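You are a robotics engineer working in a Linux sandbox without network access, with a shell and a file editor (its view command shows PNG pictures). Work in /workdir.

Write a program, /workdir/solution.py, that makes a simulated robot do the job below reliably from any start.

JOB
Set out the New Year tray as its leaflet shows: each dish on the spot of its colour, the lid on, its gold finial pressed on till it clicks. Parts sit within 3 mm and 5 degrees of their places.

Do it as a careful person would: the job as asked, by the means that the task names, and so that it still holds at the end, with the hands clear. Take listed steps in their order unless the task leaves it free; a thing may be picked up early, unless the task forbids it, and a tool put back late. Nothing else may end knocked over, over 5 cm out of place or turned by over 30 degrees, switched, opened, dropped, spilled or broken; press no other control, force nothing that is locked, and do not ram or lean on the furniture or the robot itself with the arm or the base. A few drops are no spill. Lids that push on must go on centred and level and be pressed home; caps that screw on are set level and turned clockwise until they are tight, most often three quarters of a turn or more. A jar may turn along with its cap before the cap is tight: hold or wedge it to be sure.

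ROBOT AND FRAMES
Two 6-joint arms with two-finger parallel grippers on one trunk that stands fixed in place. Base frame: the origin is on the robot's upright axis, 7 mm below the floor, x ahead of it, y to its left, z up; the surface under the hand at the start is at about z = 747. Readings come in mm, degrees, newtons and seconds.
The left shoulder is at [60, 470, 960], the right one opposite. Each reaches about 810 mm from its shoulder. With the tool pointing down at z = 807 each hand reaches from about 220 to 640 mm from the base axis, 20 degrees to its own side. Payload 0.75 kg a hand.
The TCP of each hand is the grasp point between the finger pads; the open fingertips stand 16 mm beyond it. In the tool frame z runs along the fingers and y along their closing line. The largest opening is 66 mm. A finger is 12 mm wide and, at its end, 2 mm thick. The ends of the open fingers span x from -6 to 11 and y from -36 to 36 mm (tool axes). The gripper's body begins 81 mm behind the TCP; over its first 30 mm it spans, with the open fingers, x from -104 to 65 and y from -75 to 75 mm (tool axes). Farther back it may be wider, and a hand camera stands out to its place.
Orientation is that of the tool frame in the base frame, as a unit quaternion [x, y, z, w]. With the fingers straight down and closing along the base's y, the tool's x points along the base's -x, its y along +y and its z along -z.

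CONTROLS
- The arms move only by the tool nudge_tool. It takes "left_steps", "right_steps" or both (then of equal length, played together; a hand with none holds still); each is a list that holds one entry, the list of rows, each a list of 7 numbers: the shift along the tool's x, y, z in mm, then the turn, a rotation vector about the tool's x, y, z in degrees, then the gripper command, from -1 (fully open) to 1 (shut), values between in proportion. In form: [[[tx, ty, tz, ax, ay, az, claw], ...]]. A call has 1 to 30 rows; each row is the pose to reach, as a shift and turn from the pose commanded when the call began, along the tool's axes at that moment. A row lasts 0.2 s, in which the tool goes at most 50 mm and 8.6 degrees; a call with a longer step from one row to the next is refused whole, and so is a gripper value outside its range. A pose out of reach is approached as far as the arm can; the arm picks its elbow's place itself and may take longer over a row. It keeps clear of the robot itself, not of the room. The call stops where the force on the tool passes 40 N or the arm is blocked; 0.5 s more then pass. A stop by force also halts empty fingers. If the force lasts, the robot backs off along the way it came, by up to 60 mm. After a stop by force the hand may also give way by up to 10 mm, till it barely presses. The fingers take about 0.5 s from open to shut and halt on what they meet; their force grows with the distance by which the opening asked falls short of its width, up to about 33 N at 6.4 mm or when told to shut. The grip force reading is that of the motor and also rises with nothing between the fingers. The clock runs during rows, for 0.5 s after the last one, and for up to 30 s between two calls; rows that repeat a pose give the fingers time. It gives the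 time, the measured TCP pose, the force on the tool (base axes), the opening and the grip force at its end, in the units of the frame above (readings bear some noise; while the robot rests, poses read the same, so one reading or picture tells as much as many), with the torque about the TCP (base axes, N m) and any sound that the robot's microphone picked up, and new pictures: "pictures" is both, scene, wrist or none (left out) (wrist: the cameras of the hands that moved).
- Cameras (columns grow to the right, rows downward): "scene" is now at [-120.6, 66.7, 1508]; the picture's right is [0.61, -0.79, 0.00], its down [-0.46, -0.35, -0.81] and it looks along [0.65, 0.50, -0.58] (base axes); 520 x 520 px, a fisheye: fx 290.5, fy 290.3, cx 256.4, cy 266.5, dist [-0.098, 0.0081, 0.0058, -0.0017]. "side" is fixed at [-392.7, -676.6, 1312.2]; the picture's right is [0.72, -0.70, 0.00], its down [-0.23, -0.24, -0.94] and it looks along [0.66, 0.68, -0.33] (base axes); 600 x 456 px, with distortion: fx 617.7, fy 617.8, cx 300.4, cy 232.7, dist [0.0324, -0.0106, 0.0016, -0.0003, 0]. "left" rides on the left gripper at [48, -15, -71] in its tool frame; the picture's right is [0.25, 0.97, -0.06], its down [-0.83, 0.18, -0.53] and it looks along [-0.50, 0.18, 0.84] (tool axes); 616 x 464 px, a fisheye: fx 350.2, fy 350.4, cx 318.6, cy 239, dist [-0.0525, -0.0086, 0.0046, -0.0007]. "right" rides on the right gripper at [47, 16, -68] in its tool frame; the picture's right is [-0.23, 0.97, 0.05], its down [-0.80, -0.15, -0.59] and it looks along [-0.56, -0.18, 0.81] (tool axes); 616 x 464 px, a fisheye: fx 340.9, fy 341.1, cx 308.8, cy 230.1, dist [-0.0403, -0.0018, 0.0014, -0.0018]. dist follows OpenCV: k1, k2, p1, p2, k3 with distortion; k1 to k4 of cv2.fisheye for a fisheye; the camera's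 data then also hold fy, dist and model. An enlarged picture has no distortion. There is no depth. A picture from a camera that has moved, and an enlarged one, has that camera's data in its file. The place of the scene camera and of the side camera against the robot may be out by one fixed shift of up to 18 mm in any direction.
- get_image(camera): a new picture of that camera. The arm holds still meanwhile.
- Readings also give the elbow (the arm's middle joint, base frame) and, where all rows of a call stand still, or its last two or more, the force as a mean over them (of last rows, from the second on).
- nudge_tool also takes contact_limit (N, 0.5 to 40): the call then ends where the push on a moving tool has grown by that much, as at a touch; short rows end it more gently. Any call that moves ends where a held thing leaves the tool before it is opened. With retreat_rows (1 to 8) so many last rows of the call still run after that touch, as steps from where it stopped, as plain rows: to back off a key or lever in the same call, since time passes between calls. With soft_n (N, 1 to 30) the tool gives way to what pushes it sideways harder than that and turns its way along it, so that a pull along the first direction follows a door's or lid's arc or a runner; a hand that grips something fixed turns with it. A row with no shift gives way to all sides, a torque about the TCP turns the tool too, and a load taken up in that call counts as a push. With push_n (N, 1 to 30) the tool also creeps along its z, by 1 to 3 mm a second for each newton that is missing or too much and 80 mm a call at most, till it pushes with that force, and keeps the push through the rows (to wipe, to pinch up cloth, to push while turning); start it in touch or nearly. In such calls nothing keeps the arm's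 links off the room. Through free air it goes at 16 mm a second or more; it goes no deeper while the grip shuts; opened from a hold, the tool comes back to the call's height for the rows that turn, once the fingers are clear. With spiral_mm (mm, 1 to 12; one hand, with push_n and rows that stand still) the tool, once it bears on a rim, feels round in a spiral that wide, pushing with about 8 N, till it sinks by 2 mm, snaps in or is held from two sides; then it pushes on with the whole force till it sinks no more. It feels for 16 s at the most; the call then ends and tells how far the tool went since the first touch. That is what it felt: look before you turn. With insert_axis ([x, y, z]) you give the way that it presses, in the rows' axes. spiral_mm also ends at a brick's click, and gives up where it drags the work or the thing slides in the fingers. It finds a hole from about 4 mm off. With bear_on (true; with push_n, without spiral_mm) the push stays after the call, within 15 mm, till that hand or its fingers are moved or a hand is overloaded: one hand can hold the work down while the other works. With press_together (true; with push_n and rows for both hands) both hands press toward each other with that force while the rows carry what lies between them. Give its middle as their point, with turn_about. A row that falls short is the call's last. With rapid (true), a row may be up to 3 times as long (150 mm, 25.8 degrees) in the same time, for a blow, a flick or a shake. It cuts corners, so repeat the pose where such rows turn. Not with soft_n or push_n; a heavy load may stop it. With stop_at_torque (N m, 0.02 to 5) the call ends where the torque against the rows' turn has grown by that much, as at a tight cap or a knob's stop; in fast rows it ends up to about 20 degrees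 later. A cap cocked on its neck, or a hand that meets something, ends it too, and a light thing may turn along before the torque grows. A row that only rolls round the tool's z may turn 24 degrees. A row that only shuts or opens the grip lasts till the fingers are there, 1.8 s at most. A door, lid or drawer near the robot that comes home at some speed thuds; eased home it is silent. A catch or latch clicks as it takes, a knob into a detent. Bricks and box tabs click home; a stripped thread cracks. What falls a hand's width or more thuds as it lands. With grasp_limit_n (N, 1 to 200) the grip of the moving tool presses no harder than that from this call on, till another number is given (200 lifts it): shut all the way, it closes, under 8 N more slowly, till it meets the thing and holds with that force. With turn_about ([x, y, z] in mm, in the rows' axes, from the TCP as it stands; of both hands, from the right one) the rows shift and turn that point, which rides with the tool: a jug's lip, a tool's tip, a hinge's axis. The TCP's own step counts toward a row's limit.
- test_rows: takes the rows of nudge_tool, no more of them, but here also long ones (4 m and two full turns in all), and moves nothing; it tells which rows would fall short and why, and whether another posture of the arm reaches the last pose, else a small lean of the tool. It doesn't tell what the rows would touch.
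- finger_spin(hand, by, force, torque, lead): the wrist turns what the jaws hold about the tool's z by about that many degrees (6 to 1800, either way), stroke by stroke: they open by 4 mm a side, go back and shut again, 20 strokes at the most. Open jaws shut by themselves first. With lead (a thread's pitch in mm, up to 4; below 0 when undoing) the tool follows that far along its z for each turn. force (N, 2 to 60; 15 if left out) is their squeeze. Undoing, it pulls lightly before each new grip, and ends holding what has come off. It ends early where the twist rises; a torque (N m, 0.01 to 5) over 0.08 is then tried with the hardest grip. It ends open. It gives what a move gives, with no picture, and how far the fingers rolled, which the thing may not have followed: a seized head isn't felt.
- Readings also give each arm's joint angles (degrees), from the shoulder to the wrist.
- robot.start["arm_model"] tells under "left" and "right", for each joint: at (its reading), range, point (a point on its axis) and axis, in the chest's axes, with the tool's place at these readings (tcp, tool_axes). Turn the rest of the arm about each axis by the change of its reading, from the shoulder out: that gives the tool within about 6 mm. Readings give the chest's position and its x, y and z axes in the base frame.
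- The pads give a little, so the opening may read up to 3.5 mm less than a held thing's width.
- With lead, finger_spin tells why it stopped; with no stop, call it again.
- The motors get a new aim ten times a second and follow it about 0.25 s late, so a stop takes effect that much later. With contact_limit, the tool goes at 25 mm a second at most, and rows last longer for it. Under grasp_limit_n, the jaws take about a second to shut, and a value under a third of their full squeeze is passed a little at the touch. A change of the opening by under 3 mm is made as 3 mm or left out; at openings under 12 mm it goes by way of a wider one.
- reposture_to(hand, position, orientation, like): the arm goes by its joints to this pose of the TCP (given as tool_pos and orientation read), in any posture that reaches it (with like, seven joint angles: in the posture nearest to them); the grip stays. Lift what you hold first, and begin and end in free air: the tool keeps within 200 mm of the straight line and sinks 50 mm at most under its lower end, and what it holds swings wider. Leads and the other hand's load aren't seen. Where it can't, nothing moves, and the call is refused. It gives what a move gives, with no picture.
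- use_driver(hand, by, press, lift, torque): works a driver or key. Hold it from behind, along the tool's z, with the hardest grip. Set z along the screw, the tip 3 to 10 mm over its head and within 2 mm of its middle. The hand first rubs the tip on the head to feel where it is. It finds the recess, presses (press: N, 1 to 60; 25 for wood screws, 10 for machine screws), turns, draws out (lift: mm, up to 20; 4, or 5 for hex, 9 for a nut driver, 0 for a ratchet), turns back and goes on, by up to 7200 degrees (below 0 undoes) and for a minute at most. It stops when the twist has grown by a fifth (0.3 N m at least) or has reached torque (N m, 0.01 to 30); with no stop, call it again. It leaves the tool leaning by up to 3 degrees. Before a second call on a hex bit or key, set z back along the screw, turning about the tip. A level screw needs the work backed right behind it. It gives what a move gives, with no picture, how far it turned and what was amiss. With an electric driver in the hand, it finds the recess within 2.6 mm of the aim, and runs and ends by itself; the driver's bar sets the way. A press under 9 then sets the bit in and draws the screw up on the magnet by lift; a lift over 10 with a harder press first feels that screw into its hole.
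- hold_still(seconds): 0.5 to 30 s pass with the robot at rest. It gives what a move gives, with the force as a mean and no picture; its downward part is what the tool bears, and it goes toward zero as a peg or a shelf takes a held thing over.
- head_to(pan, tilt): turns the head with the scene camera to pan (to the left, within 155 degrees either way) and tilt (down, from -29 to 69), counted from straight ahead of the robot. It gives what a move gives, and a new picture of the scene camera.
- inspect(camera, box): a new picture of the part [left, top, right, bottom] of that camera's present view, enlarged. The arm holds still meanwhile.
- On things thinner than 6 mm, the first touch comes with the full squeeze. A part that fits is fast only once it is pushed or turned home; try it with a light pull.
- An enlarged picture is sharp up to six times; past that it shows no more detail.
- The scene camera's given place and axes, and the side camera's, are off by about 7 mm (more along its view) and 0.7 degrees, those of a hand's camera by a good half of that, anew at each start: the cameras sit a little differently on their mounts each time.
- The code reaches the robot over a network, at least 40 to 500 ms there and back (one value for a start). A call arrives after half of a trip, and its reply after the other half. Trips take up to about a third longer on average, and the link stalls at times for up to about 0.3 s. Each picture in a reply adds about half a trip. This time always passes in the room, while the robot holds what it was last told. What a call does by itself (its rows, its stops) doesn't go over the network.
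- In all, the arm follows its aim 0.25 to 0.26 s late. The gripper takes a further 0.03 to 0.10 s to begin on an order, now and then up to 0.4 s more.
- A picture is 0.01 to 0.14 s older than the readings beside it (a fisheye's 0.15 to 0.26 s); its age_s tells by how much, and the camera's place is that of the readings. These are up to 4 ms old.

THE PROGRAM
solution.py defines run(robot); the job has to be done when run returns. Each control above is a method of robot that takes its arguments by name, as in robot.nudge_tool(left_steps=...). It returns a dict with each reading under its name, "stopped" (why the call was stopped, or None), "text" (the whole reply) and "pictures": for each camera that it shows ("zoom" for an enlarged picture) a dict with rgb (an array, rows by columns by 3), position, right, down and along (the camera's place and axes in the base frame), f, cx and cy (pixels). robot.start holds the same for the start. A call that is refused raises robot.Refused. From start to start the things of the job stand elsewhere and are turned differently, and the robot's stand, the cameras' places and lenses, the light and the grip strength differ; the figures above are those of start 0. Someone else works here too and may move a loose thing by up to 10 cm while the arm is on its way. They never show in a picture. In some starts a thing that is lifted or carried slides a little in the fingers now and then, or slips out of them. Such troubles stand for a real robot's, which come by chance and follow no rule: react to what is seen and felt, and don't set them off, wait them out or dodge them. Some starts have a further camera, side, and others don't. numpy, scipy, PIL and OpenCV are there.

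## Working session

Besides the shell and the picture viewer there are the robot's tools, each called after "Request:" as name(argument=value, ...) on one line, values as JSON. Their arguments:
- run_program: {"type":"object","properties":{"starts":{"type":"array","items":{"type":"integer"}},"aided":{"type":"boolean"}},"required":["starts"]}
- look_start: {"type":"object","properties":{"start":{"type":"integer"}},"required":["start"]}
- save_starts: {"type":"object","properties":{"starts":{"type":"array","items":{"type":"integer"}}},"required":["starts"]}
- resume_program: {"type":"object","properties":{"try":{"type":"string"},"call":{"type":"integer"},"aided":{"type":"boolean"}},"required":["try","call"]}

Start 0 reads:
time_s: 0.0
left_tool_pos: [336.1, 366.3, 1028.1]
left_orientation: [0.001, 1.0, 0.002, -0.007]
left_force: [0.0, -0.6, -0.6]
left_moment: [0.01, -0.01, 0.02]
left_finger_gap: 66.0
left_gripper_force: 0.0
left_joint angles: [20.5, -11.2, 0.0, 108.5, 0.1, 83.6, 20.4]
left_elbow: [60.0, 470.0, 1266.1]
right_tool_pos: [351.8, -27.0, 1011.5]
right_orientation: [-0.003, 1.0, -0.007, -0.004]
right_force: [0.0, 1.2, 1.0]
right_moment: [0.06, -0.02, -0.05]
right_finger_gap: 66.0
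right_gripper_force: 0.0
right_joint angles: [56.6, 40.6, 0.0, 37.4, 0.0, 103.0, 56.3]
right_elbow: [192.1, -268.9, 1148.7]
chest position: [-0.1, 0.1, 959.9]
chest axes: [[1.0, 0.0, 0.0], [0.0, 1.0, 0.0], [0.0, 0.0, 1.0]]
head pan, tilt: [37.6, 35.5]
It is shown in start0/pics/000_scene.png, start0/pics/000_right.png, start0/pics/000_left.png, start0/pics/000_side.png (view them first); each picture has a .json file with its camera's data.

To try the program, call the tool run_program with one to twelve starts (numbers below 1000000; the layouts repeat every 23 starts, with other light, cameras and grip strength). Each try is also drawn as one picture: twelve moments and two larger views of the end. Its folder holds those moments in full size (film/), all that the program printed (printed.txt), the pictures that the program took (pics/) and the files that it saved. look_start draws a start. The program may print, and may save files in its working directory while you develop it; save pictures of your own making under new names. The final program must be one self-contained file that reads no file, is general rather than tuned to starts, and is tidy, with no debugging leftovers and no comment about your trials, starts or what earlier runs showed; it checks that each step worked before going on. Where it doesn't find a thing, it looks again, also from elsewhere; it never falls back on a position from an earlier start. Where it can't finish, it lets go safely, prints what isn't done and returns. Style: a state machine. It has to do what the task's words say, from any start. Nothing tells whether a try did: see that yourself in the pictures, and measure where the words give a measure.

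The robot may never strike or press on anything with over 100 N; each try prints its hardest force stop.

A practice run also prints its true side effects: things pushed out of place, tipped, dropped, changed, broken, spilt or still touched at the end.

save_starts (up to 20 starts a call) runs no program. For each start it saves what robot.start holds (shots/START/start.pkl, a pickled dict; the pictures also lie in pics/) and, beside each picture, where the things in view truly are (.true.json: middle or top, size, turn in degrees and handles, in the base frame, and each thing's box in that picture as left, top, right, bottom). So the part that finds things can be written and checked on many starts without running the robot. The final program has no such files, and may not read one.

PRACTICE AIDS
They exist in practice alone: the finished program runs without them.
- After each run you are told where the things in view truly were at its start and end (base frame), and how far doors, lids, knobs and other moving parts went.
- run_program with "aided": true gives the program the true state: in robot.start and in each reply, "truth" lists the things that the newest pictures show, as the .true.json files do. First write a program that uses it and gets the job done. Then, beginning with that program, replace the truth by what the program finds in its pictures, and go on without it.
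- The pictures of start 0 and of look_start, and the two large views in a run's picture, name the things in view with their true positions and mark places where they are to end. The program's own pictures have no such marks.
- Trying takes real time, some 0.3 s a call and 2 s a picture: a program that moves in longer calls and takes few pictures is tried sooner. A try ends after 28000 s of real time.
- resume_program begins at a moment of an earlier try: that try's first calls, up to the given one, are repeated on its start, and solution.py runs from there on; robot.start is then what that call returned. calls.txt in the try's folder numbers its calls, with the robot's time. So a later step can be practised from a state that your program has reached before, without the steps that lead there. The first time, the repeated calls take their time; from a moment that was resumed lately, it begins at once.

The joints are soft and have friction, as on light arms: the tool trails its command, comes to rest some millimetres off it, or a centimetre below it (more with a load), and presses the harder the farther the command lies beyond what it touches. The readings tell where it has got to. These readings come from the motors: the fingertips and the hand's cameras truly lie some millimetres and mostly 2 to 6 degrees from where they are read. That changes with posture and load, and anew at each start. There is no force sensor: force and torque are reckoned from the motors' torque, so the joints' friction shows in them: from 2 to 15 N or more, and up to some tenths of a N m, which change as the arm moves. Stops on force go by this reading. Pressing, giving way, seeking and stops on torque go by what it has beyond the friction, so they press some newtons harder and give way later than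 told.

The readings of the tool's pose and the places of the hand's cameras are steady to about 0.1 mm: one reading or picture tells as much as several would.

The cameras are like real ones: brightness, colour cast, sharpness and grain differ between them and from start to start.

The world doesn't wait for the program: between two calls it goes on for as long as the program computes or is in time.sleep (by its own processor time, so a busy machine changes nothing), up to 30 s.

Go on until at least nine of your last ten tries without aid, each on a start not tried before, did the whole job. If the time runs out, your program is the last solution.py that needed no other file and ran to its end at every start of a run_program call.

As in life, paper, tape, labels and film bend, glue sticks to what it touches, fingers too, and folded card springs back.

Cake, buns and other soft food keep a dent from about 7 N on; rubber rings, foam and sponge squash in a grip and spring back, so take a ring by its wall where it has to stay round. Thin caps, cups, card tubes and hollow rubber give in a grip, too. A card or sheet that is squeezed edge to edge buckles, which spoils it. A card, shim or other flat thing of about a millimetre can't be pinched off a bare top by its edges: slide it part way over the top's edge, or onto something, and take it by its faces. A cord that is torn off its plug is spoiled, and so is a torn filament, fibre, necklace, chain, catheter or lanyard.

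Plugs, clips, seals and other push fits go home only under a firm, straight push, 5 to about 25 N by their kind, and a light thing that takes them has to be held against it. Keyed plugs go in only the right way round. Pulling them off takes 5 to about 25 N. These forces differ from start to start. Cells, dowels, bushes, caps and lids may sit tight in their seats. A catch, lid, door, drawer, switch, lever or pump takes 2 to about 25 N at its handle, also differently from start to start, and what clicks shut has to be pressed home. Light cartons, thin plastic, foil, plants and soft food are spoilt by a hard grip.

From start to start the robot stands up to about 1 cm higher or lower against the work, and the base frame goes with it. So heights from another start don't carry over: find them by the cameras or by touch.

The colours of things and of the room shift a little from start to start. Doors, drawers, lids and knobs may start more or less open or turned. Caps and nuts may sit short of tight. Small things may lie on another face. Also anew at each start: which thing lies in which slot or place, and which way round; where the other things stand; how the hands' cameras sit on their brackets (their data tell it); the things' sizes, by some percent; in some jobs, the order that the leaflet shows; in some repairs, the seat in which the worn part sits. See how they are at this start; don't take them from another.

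```bash
cd /workdir; ls -laR . | head -50; for f in start0/pics/*.json; do echo $f; cat $f; echo; done; nproc; free -g; python3 -c "import cv2, numpy, scipy; print(cv2.__version__, numpy.__version__, scipy.__version__)"
```

```text
.:
total 16
drwxr-xr-x  4 agent agent 4096 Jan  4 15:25 .
drwxr-xr-x 22 root  root  4096 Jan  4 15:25 ..
drwxr-xr-x  2 agent agent 4096 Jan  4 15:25 pics
drwxr-xr-x  3 agent agent 4096 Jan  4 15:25 start0

./pics:
total 8
drwxr-xr-x 2 agent agent 4096 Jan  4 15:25 .
drwxr-xr-x 4 agent agent 4096 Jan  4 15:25 ..

./start0:
total 12
drwxr-xr-x 3 agent agent 4096 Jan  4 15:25 .
drwxr-xr-x 4 agent agent 4096 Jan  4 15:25 ..
drwxr-xr-x 2 agent agent 4096 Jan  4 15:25 pics

./start0/pics:
total 1656
drwxr-xr-x 2 agent agent   4096 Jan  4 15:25 .
drwxr-xr-x 3 agent agent   4096 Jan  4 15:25 ..
-rw-r--r-- 1 agent agent    272 Jan  1  1970 000_left.json
-rw-r--r-- 1 agent agent 439368 Jan  1  1970 000_left.png
-rw-r--r-- 1 agent agent    275 Jan  1  1970 000_right.json
-rw-r--r-- 1 agent agent 416137 Jan  1  1970 000_right.png
-rw-r--r-- 1 agent agent    269 Jan  1  1970 000_scene.json
-rw-r--r-- 1 agent agent 444001 Jan  1  1970 000_scene.png
-rw-r--r-- 1 agent agent    276 Jan  1  1970 000_side.json
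-rw-r--r-- 1 agent agent 361634 Jan  1  1970 000_side.png
start0/pics/000_left.json
{"position": [288.1, 350.9, 1101.6], "right": [-0.2468, 0.9666, 0.0687], "down": [0.8351, 0.1763, 0.521], "along": [0.4916, 0.186, -0.8508], "f": 350.2, "cx": 318.6, "cy": 239.0, "fy": 350.4, "dist": [-0.0525, -0.0086, 0.0046, -0.0007], "model": "fisheye", "age_s": 0.166}
start0/pics/000_right.json
{"position": [304.8, -9.2, 1079.1], "right": [0.2193, 0.9733, -0.0683], "down": [0.8023, -0.1401, 0.5802], "along": [0.5551, -0.1821, -0.8116], "f": 340.9, "cx": 308.8, "cy": 230.1, "fy": 341.1, "dist": [-0.0403, -0.0018, 0.0014, -0.0018], "model": "fisheye", "age_s": 0.202}
start0/pics/000_scene.json
{"position": [-120.6, 66.7, 1508.0], "right": [0.6104, -0.7921, 0.0], "down": [-0.4594, -0.354, -0.8146], "along": [0.6452, 0.4972, -0.58], "f": 290.5, "cx": 256.4, "cy": 266.5, "fy": 290.3, "dist": [-0.098, 0.0081, 0.0058, -0.0017], "model": "fisheye", "age_s": 0.188}
start0/pics/000_side.json
{"position": [-392.7, -676.6, 1312.2], "right": [0.7183, -0.6958, 0.0], "down": [-0.2278, -0.2351, -0.9449], "along": [0.6574, 0.6787, -0.3274], "f": 617.7, "cx": 300.4, "cy": 232.7, "fy": 617.8, "dist": [0.0324, -0.0106, 0.0016, -0.0003, 0], "model": "radial", "age_s": 0.12}
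2
               total        used        free      shared  buff/cache   available
Mem:               3           0           3           0           0           3
Swap:              0           0           0
4.12.0 2.3.5 1.16.1
```

View /workdir/start0/pics/000_scene.png

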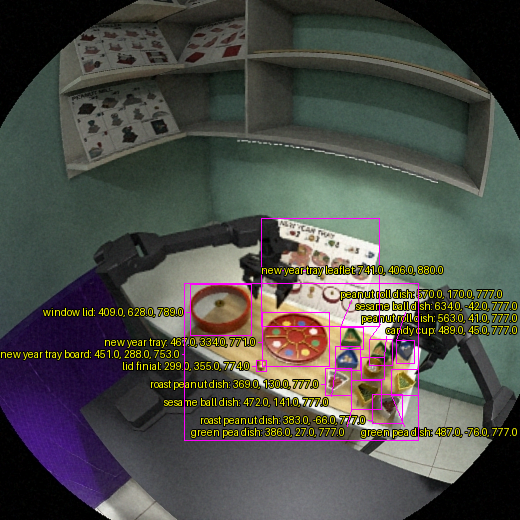

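View /workdir/start0/pics/000_right.png

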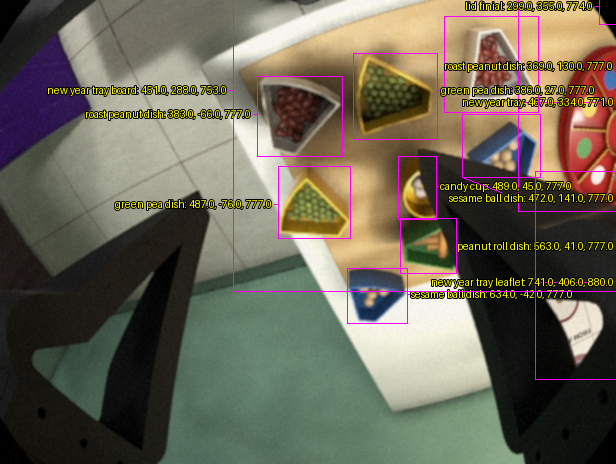

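View /workdir/start0/pics/000_left.png

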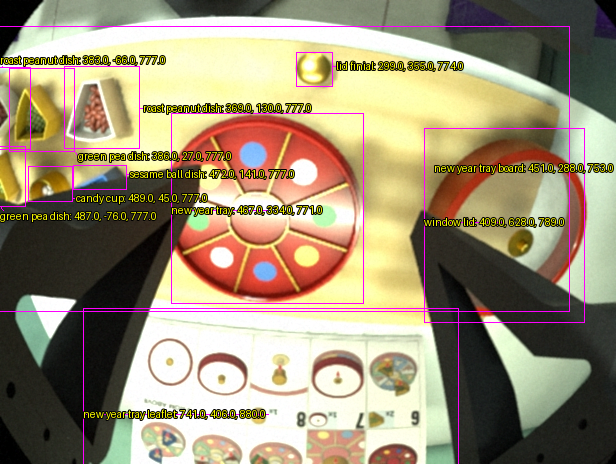

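View /workdir/start0/pics/000_side.png

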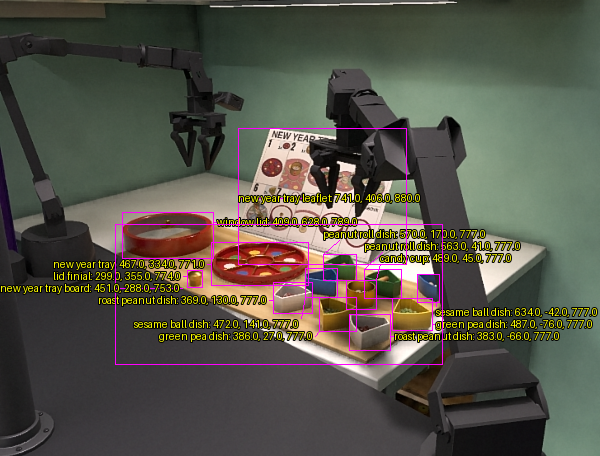

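Request:
save_starts(starts=[0,1,2,3,4,5,6,7,8,9,10,11,12,13,14,15,16,17,18,19])

```text
shots/0: start.pkl, pics/000_scene.true.json, pics/000_right.true.json, pics/000_left.true.json, pics/000_side.true.json
shots/1: start.pkl, pics/000_scene.true.json, pics/000_right.true.json, pics/000_left.true.json, pics/000_side.true.json
shots/2: start.pkl, pics/000_scene.true.json, pics/000_right.true.json, pics/000_left.true.json, pics/000_side.true.json
shots/3: start.pkl, pics/000_scene.true.json, pics/000_right.true.json, pics/000_left.true.json, pics/000_side.true.json
shots/4: start.pkl, pics/000_scene.true.json, pics/000_right.true.json, pics/000_left.true.json, pics/000_side.true.json
shots/5: start.pkl, pics/000_scene.true.json, pics/000_right.true.json, pics/000_left.true.json, pics/000_side.true.json
shots/6: start.pkl, pics/000_scene.true.json, pics/000_right.true.json, pics/000_left.true.json, pics/000_side.true.json
shots/7: start.pkl, pics/000_scene.true.json, pics/000_right.true.json, pics/000_left.true.json, pics/000_side.true.json
shots/8: start.pkl, pics/000_scene.true.json, pics/000_right.true.json, pics/000_left.true.json, pics/000_side.true.json
shots/9: start.pkl, pics/000_scene.true.json, pics/000_right.true.json, pics/000_left.true.json, pics/000_side.true.json
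shots/10: start.pkl, pics/000_scene.true.json, pics/000_right.true.json, pics/000_left.true.json, pics/000_side.true.json
shots/11: start.pkl, pics/000_scene.true.json, pics/000_right.true.json, pics/000_left.true.json, pics/000_side.true.json
shots/12: start.pkl, pics/000_scene.true.json, pics/000_right.true.json, pics/000_left.true.json, pics/000_side.true.json
shots/13: start.pkl, pics/000_scene.true.json, pics/000_right.true.json, pics/000_left.true.json, pics/000_side.true.json
shots/14: start.pkl, pics/000_scene.true.json, pics/000_right.true.json, pics/000_left.true.json, pics/000_side.true.json
shots/15: start.pkl, pics/000_scene.true.json, pics/000_right.true.json, pics/000_left.true.json, pics/000_side.true.json
shots/16: start.pkl, pics/000_scene.true.json, pics/000_right.true.json, pics/000_left.true.json, pics/000_side.true.json
shots/17: start.pkl, pics/000_scene.true.json, pics/000_right.true.json, pics/000_left.true.json, pics/000_side.true.json
shots/18: start.pkl, pics/000_scene.true.json, pics/000_right.true.json, pics/000_left.true.json, pics/000_side.true.json
shots/19: start.pkl, pics/000_scene.true.json, pics/000_right.true.json, pics/000_left.true.json, pics/000_side.true.json
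```

Request:
save_starts(starts=[20,21,22,23,24,25,26,27])

```text
shots/20: start.pkl, pics/000_scene.true.json, pics/000_right.true.json, pics/000_left.true.json, pics/000_side.true.json
shots/21: start.pkl, pics/000_scene.true.json, pics/000_right.true.json, pics/000_left.true.json, pics/000_side.true.json
shots/22: start.pkl, pics/000_scene.true.json, pics/000_right.true.json, pics/000_left.true.json, pics/000_side.true.json
shots/23: start.pkl, pics/000_scene.true.json, pics/000_right.true.json, pics/000_left.true.json, pics/000_side.true.json
shots/24: start.pkl, pics/000_scene.true.json, pics/000_right.true.json, pics/000_left.true.json, pics/000_side.true.json
shots/25: start.pkl, pics/000_scene.true.json, pics/000_right.true.json, pics/000_left.true.json, pics/000_side.true.json
shots/26: start.pkl, pics/000_scene.true.json, pics/000_right.true.json, pics/000_left.true.json, pics/000_side.true.json
shots/27: start.pkl, pics/000_scene.true.json, pics/000_right.true.json, pics/000_left.true.json, pics/000_side.true.json
```

```bash
cd /workdir; ls shots/0 shots/0/pics; cat shots/0/pics/000_scene.true.json; echo; python3 -c "
import pickle
d=pickle.load(open('shots/0/start.pkl','rb'))
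for k,v in d.items():
    if k=='pictures':
        for c,p in v.items(): print(c,{a:(b if a!='rgb' else b.shape) for a,b in p.items()})
    else: print(repr(k),v)
"
```

```text
shots/0:
pics
start.pkl

shots/0/pics:
000_left.json
000_left.png
000_left.true.json
000_right.json
000_right.png
000_right.true.json
000_scene.json
000_scene.png
000_scene.true.json
000_side.json
000_side.png
000_side.true.json
{"time_s": 0.0, "things": [{"name": "new year tray", "centre": [467.0, 334.0, 771.0], "size": [226.0, 226.0, 23.0], "yaw": -75.0, "tilt": 0, "foot_top_z": [759.0, 782.0], "box": [262, 312, 329, 366]}, {"name": "candy cup", "centre": [489.0, 45.0, 777.0], "size": [60.0, 60.0, 36.0], "yaw": -113.0, "tilt": 0, "foot_top_z": [759.0, 795.0], "box": [361, 357, 384, 379]}, {"name": "peanut roll dish", "centre": [563.0, 41.0, 777.0], "size": [67.0, 74.0, 36.0], "yaw": 85.0, "tilt": 0, "foot_top_z": [759.0, 795.0], "box": [369, 339, 392, 365]}, {"name": "roast peanut dish", "centre": [383.0, -66.0, 777.0], "size": [67.0, 74.0, 36.0], "yaw": 148.0, "tilt": 0, "foot_top_z": [759.0, 795.0], "box": [372, 394, 402, 423]}, {"name": "sesame ball dish", "centre": [634.0, -42.0, 777.0], "size": [67.0, 74.0, 36.0], "yaw": 157.0, "tilt": 0, "foot_top_z": [759.0, 795.0], "box": [396, 340, 414, 363]}, {"name": "green pea dish", "centre": [487.0, -76.0, 777.0], "size": [67.0, 74.0, 36.0], "yaw": -132.0, "tilt": 0, "foot_top_z": [759.0, 795.0], "box": [391, 369, 418, 395]}, {"name": "peanut roll dish", "centre": [570.0, 170.0, 777.0], "size": [67.0, 74.0, 36.0], "yaw": -151.0, "tilt": 0, "foot_top_z": [759.0, 795.0], "box": [340, 327, 363, 349]}, {"name": "roast peanut dish", "centre": [369.0, 130.0, 777.0], "size": [67.0, 74.0, 36.0], "yaw": 4.0, "tilt": 0, "foot_top_z": [759.0, 795.0], "box":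 [325, 368, 351, 395]}, {"name": "sesame ball dish", "centre": [472.0, 141.0, 777.0], "size": [67.0, 74.0, 36.0], "yaw": -40.0, "tilt": 0, "foot_top_z": [759.0, 795.0], "box": [335, 346, 360, 370]}, {"name": "green pea dish", "centre": [386.0, 27.0, 777.0], "size": [67.0, 74.0, 36.0], "yaw": -107.0, "tilt": 0, "foot_top_z": [759.0, 795.0], "box": [351, 380, 381, 409]}, {"name": "window lid", "centre": [409.0, 628.0, 789.0], "size": [226.0, 226.0, 60.0], "yaw": 156.0, "tilt": 0, "foot_top_z": [759.0, 819.0], "box": [190, 284, 251, 335]}, {"name": "lid finial", "centre": [299.0, 355.0, 774.0], "size": [31.0, 31.0, 30.0], "yaw": 112.0, "tilt": 0, "foot_top_z": [759.0, 790.0], "box": [256, 360, 266, 371]}, {"name": "new year tray board", "centre": [451.0, 288.0, 753.0], "size": [760.0, 340.0, 12.0], "yaw": -84.0, "tilt": 0, "foot_top_z": [747.0, 759.0], "box": [184, 283, 418, 440]}, {"name": "new year tray leaflet", "centre": [741.0, 406.0, 880.0], "size": [420.0, 193.0, 265.0], "yaw": -81.0, "tilt": 0, "foot_top_z": [747.0, 1013.0], "box": [261, 218, 379, 326]}]}
'stopped' None
'text' time_s: 0.0
left_tool_pos: [336.1, 366.3, 1028.1]
left_orientation: [0.001, 1.0, 0.002, -0.007]
left_force: [0.0, -0.6, -0.6]
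left_moment: [0.01, -0.01, 0.02]
left_finger_gap: 66.0
left_gripper_force: 0.0
left_joint angles: [20.5, -11.2, 0.0, 108.5, 0.1, 83.6, 20.4]
left_elbow: [60.0, 470.0, 1266.1]
right_tool_pos: [351.8, -27.0, 1011.5]
right_orientation: [-0.003, 1.0, -0.007, -0.004]
right_force: [0.0, 1.2, 1.0]
right_moment: [0.06, -0.02, -0.05]
right_finger_gap: 66.0
right_gripper_force: 0.0
right_joint angles: [56.6, 40.6, 0.0, 37.4, 0.0, 103.0, 56.3]
right_elbow: [192.1, -268.9, 1148.7]
chest position: [-0.1, 0.1, 959.9]
chest axes: [[1.0, 0.0, 0.0], [0.0, 1.0, 0.0], [0.0, 0.0, 1.0]]
head pan, tilt: [37.6, 35.5]
'time_s' 0.0
'left_tool_pos' [336.1, 366.3, 1028.1]
'left_orientation' [0.001, 1.0, 0.002, -0.007]
'left_force' [0.0, -0.6, -0.6]
'left_moment' [0.01, -0.01, 0.02]
'left_finger_gap' 66.0
'left_gripper_force' 0.0
'left_joint angles' [20.5, -11.2, 0.0, 108.5, 0.1, 83.6, 20.4]
'left_elbow' [60.0, 470.0, 1266.1]
'right_tool_pos' [351.8, -27.0, 1011.5]
'right_orientation' [-0.003, 1.0, -0.007, -0.004]
'right_force' [0.0, 1.2, 1.0]
'right_moment' [0.06, -0.02, -0.05]
'right_finger_gap' 66.0
'right_gripper_force' 0.0
'right_joint angles' [56.6, 40.6, 0.0, 37.4, 0.0, 103.0, 56.3]
'right_elbow' [192.1, -268.9, 1148.7]
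'chest position' [-0.1, 0.1, 959.9]
'chest axes' [[1.0, 0.0, 0.0], [0.0, 1.0, 0.0], [0.0, 0.0, 1.0]]
'head pan, tilt' [37.6, 35.5]
scene {'position': array([-120.6,   66.7, 1508. ]), 'right': array([ 0.6104, -0.7921,  0.    ]), 'down': array([-0.4594, -0.354 , -0.8146]), 'along': array([ 0.6452,  0.4972, -0.58  ]), 'f': 290.5, 'cx': 256.4, 'cy': 266.5, 'fy': 290.3, 'dist': array([-0.098 ,  0.0081,  0.0058, -0.0017]), 'model': 'fisheye', 'age_s': 0.188, 'rgb': (520, 520, 3)}
right {'position': array([ 304.8,   -9.2, 1079.1]), 'right': array([ 0.2193,  0.9733, -0.0683]), 'down': array([ 0.8023, -0.1401,  0.5802]), 'along': array([ 0.5551, -0.1821, -0.8116]), 'f': 340.9, 'cx': 308.8, 'cy': 230.1, 'fy': 341.1, 'dist': array([-0.0403, -0.0018,  0.0014, -0.0018]), 'model': 'fisheye', 'age_s': 0.202, 'rgb': (464, 616, 3)}
left {'position': array([ 288.1,  350.9, 1101.6]), 'right': array([-0.2468,  0.9666,  0.0687]), 'down': array([0.8351, 0.1763, 0.521 ]), 'along': array([ 0.4916,  0.186 , -0.8508]), 'f': 350.2, 'cx': 318.6, 'cy': 239.0, 'fy': 350.4, 'dist': array([-0.0525, -0.0086,  0.0046, -0.0007]), 'model': 'fisheye', 'age_s': 0.166, 'rgb': (464, 616, 3)}
side {'position': array([-392.7, -676.6, 1312.2]), 'right': array([ 0.7183, -0.6958,  0.    ]), 'down': array([-0.2278, -0.2351, -0.9449]), 'along': array([ 0.6574,  0.6787, -0.3274]), 'f': 617.7, 'cx': 300.4, 'cy': 232.7, 'fy': 617.8, 'dist': array([ 0.0324, -0.0106,  0.0016, -0.0003,  0.    ]), 'model': 'radial', 'age_s': 0.12, 'rgb': (456, 600, 3)}
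'arm_model' {'left': {'at': [20.5, -11.18, 0.0, 108.46, 0.07, 83.61, 20.37], 'range': [[-175.0, 175.0], [-104.0, 70.0], [0.0, 0.0], [2.0, 178.0], [-175.0, 175.0], [-105.0, 126.0], [-175.0, 175.0]], 'point': [[60.0, 470.0, -48.0], [60.0, 470.0, 0.0], [60.0, 470.0, 0.0], [60.2, 469.9, 305.9], [246.1, 400.4, 280.5], [339.0, 365.7, 267.8], [337.4, 366.1, 163.1]], 'axis': [[0.0, 0.0, -1.0], [0.3502, 0.9367, 0.0], [0.0, 0.0, 0.0], [0.3502, 0.9367, 0.0], [-0.9291, 0.3474, 0.1267], [0.35, 0.9367, -0.0013], [0.0149, -0.0042, 0.9999]], 'slides': [False, False, False, False, False, False, False], 'tcp': [336.1, 366.5, 68.1], 'tool_axes': [[-0.9999, 0.0013, 0.0141], [0.0013, 1.0, 0.0042], [-0.0141, 0.0042, -0.9999]]}, 'right': {'at': [56.62, 40.6, 0.0, 37.4, -0.01, 102.99, 56.31], 'range': [[-175.0, 175.0], [-104.0, 70.0], [0.0, 0.0], [2.0, 178.0], [-175.0, 175.0], [-105.0, 126.0], [-175.0, 175.0]], 'point': [[60.0, -470.0, -48.1], [60.0, -470.0, 0.0], [60.0, -470.0, 0.0], [192.3, -269.2, 189.0], [299.9, -105.8, 230.6], [353.7, -24.2, 251.3], [352.8, -25.7, 146.6]], 'axis': [[0.0, 0.0, 1.0], [-0.8351, 0.5502, 0.0], [0.0, 0.0, 0.0], [-0.8351, 0.5502, 0.0], [0.5382, 0.8168, 0.2078], [-0.835, 0.5502, -0.0001], [-0.0095, -0.0146, -0.9998]], 'slides': [False, False, False, False, False, False, False], 'tcp': [351.9, -27.1, 51.6], 'tool_axes': [[-1.0, -0.0045, 0.0087], [-0.0047, 0.9999, -0.0146], [-0.0087, -0.0146, -0.9999]]}}
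```

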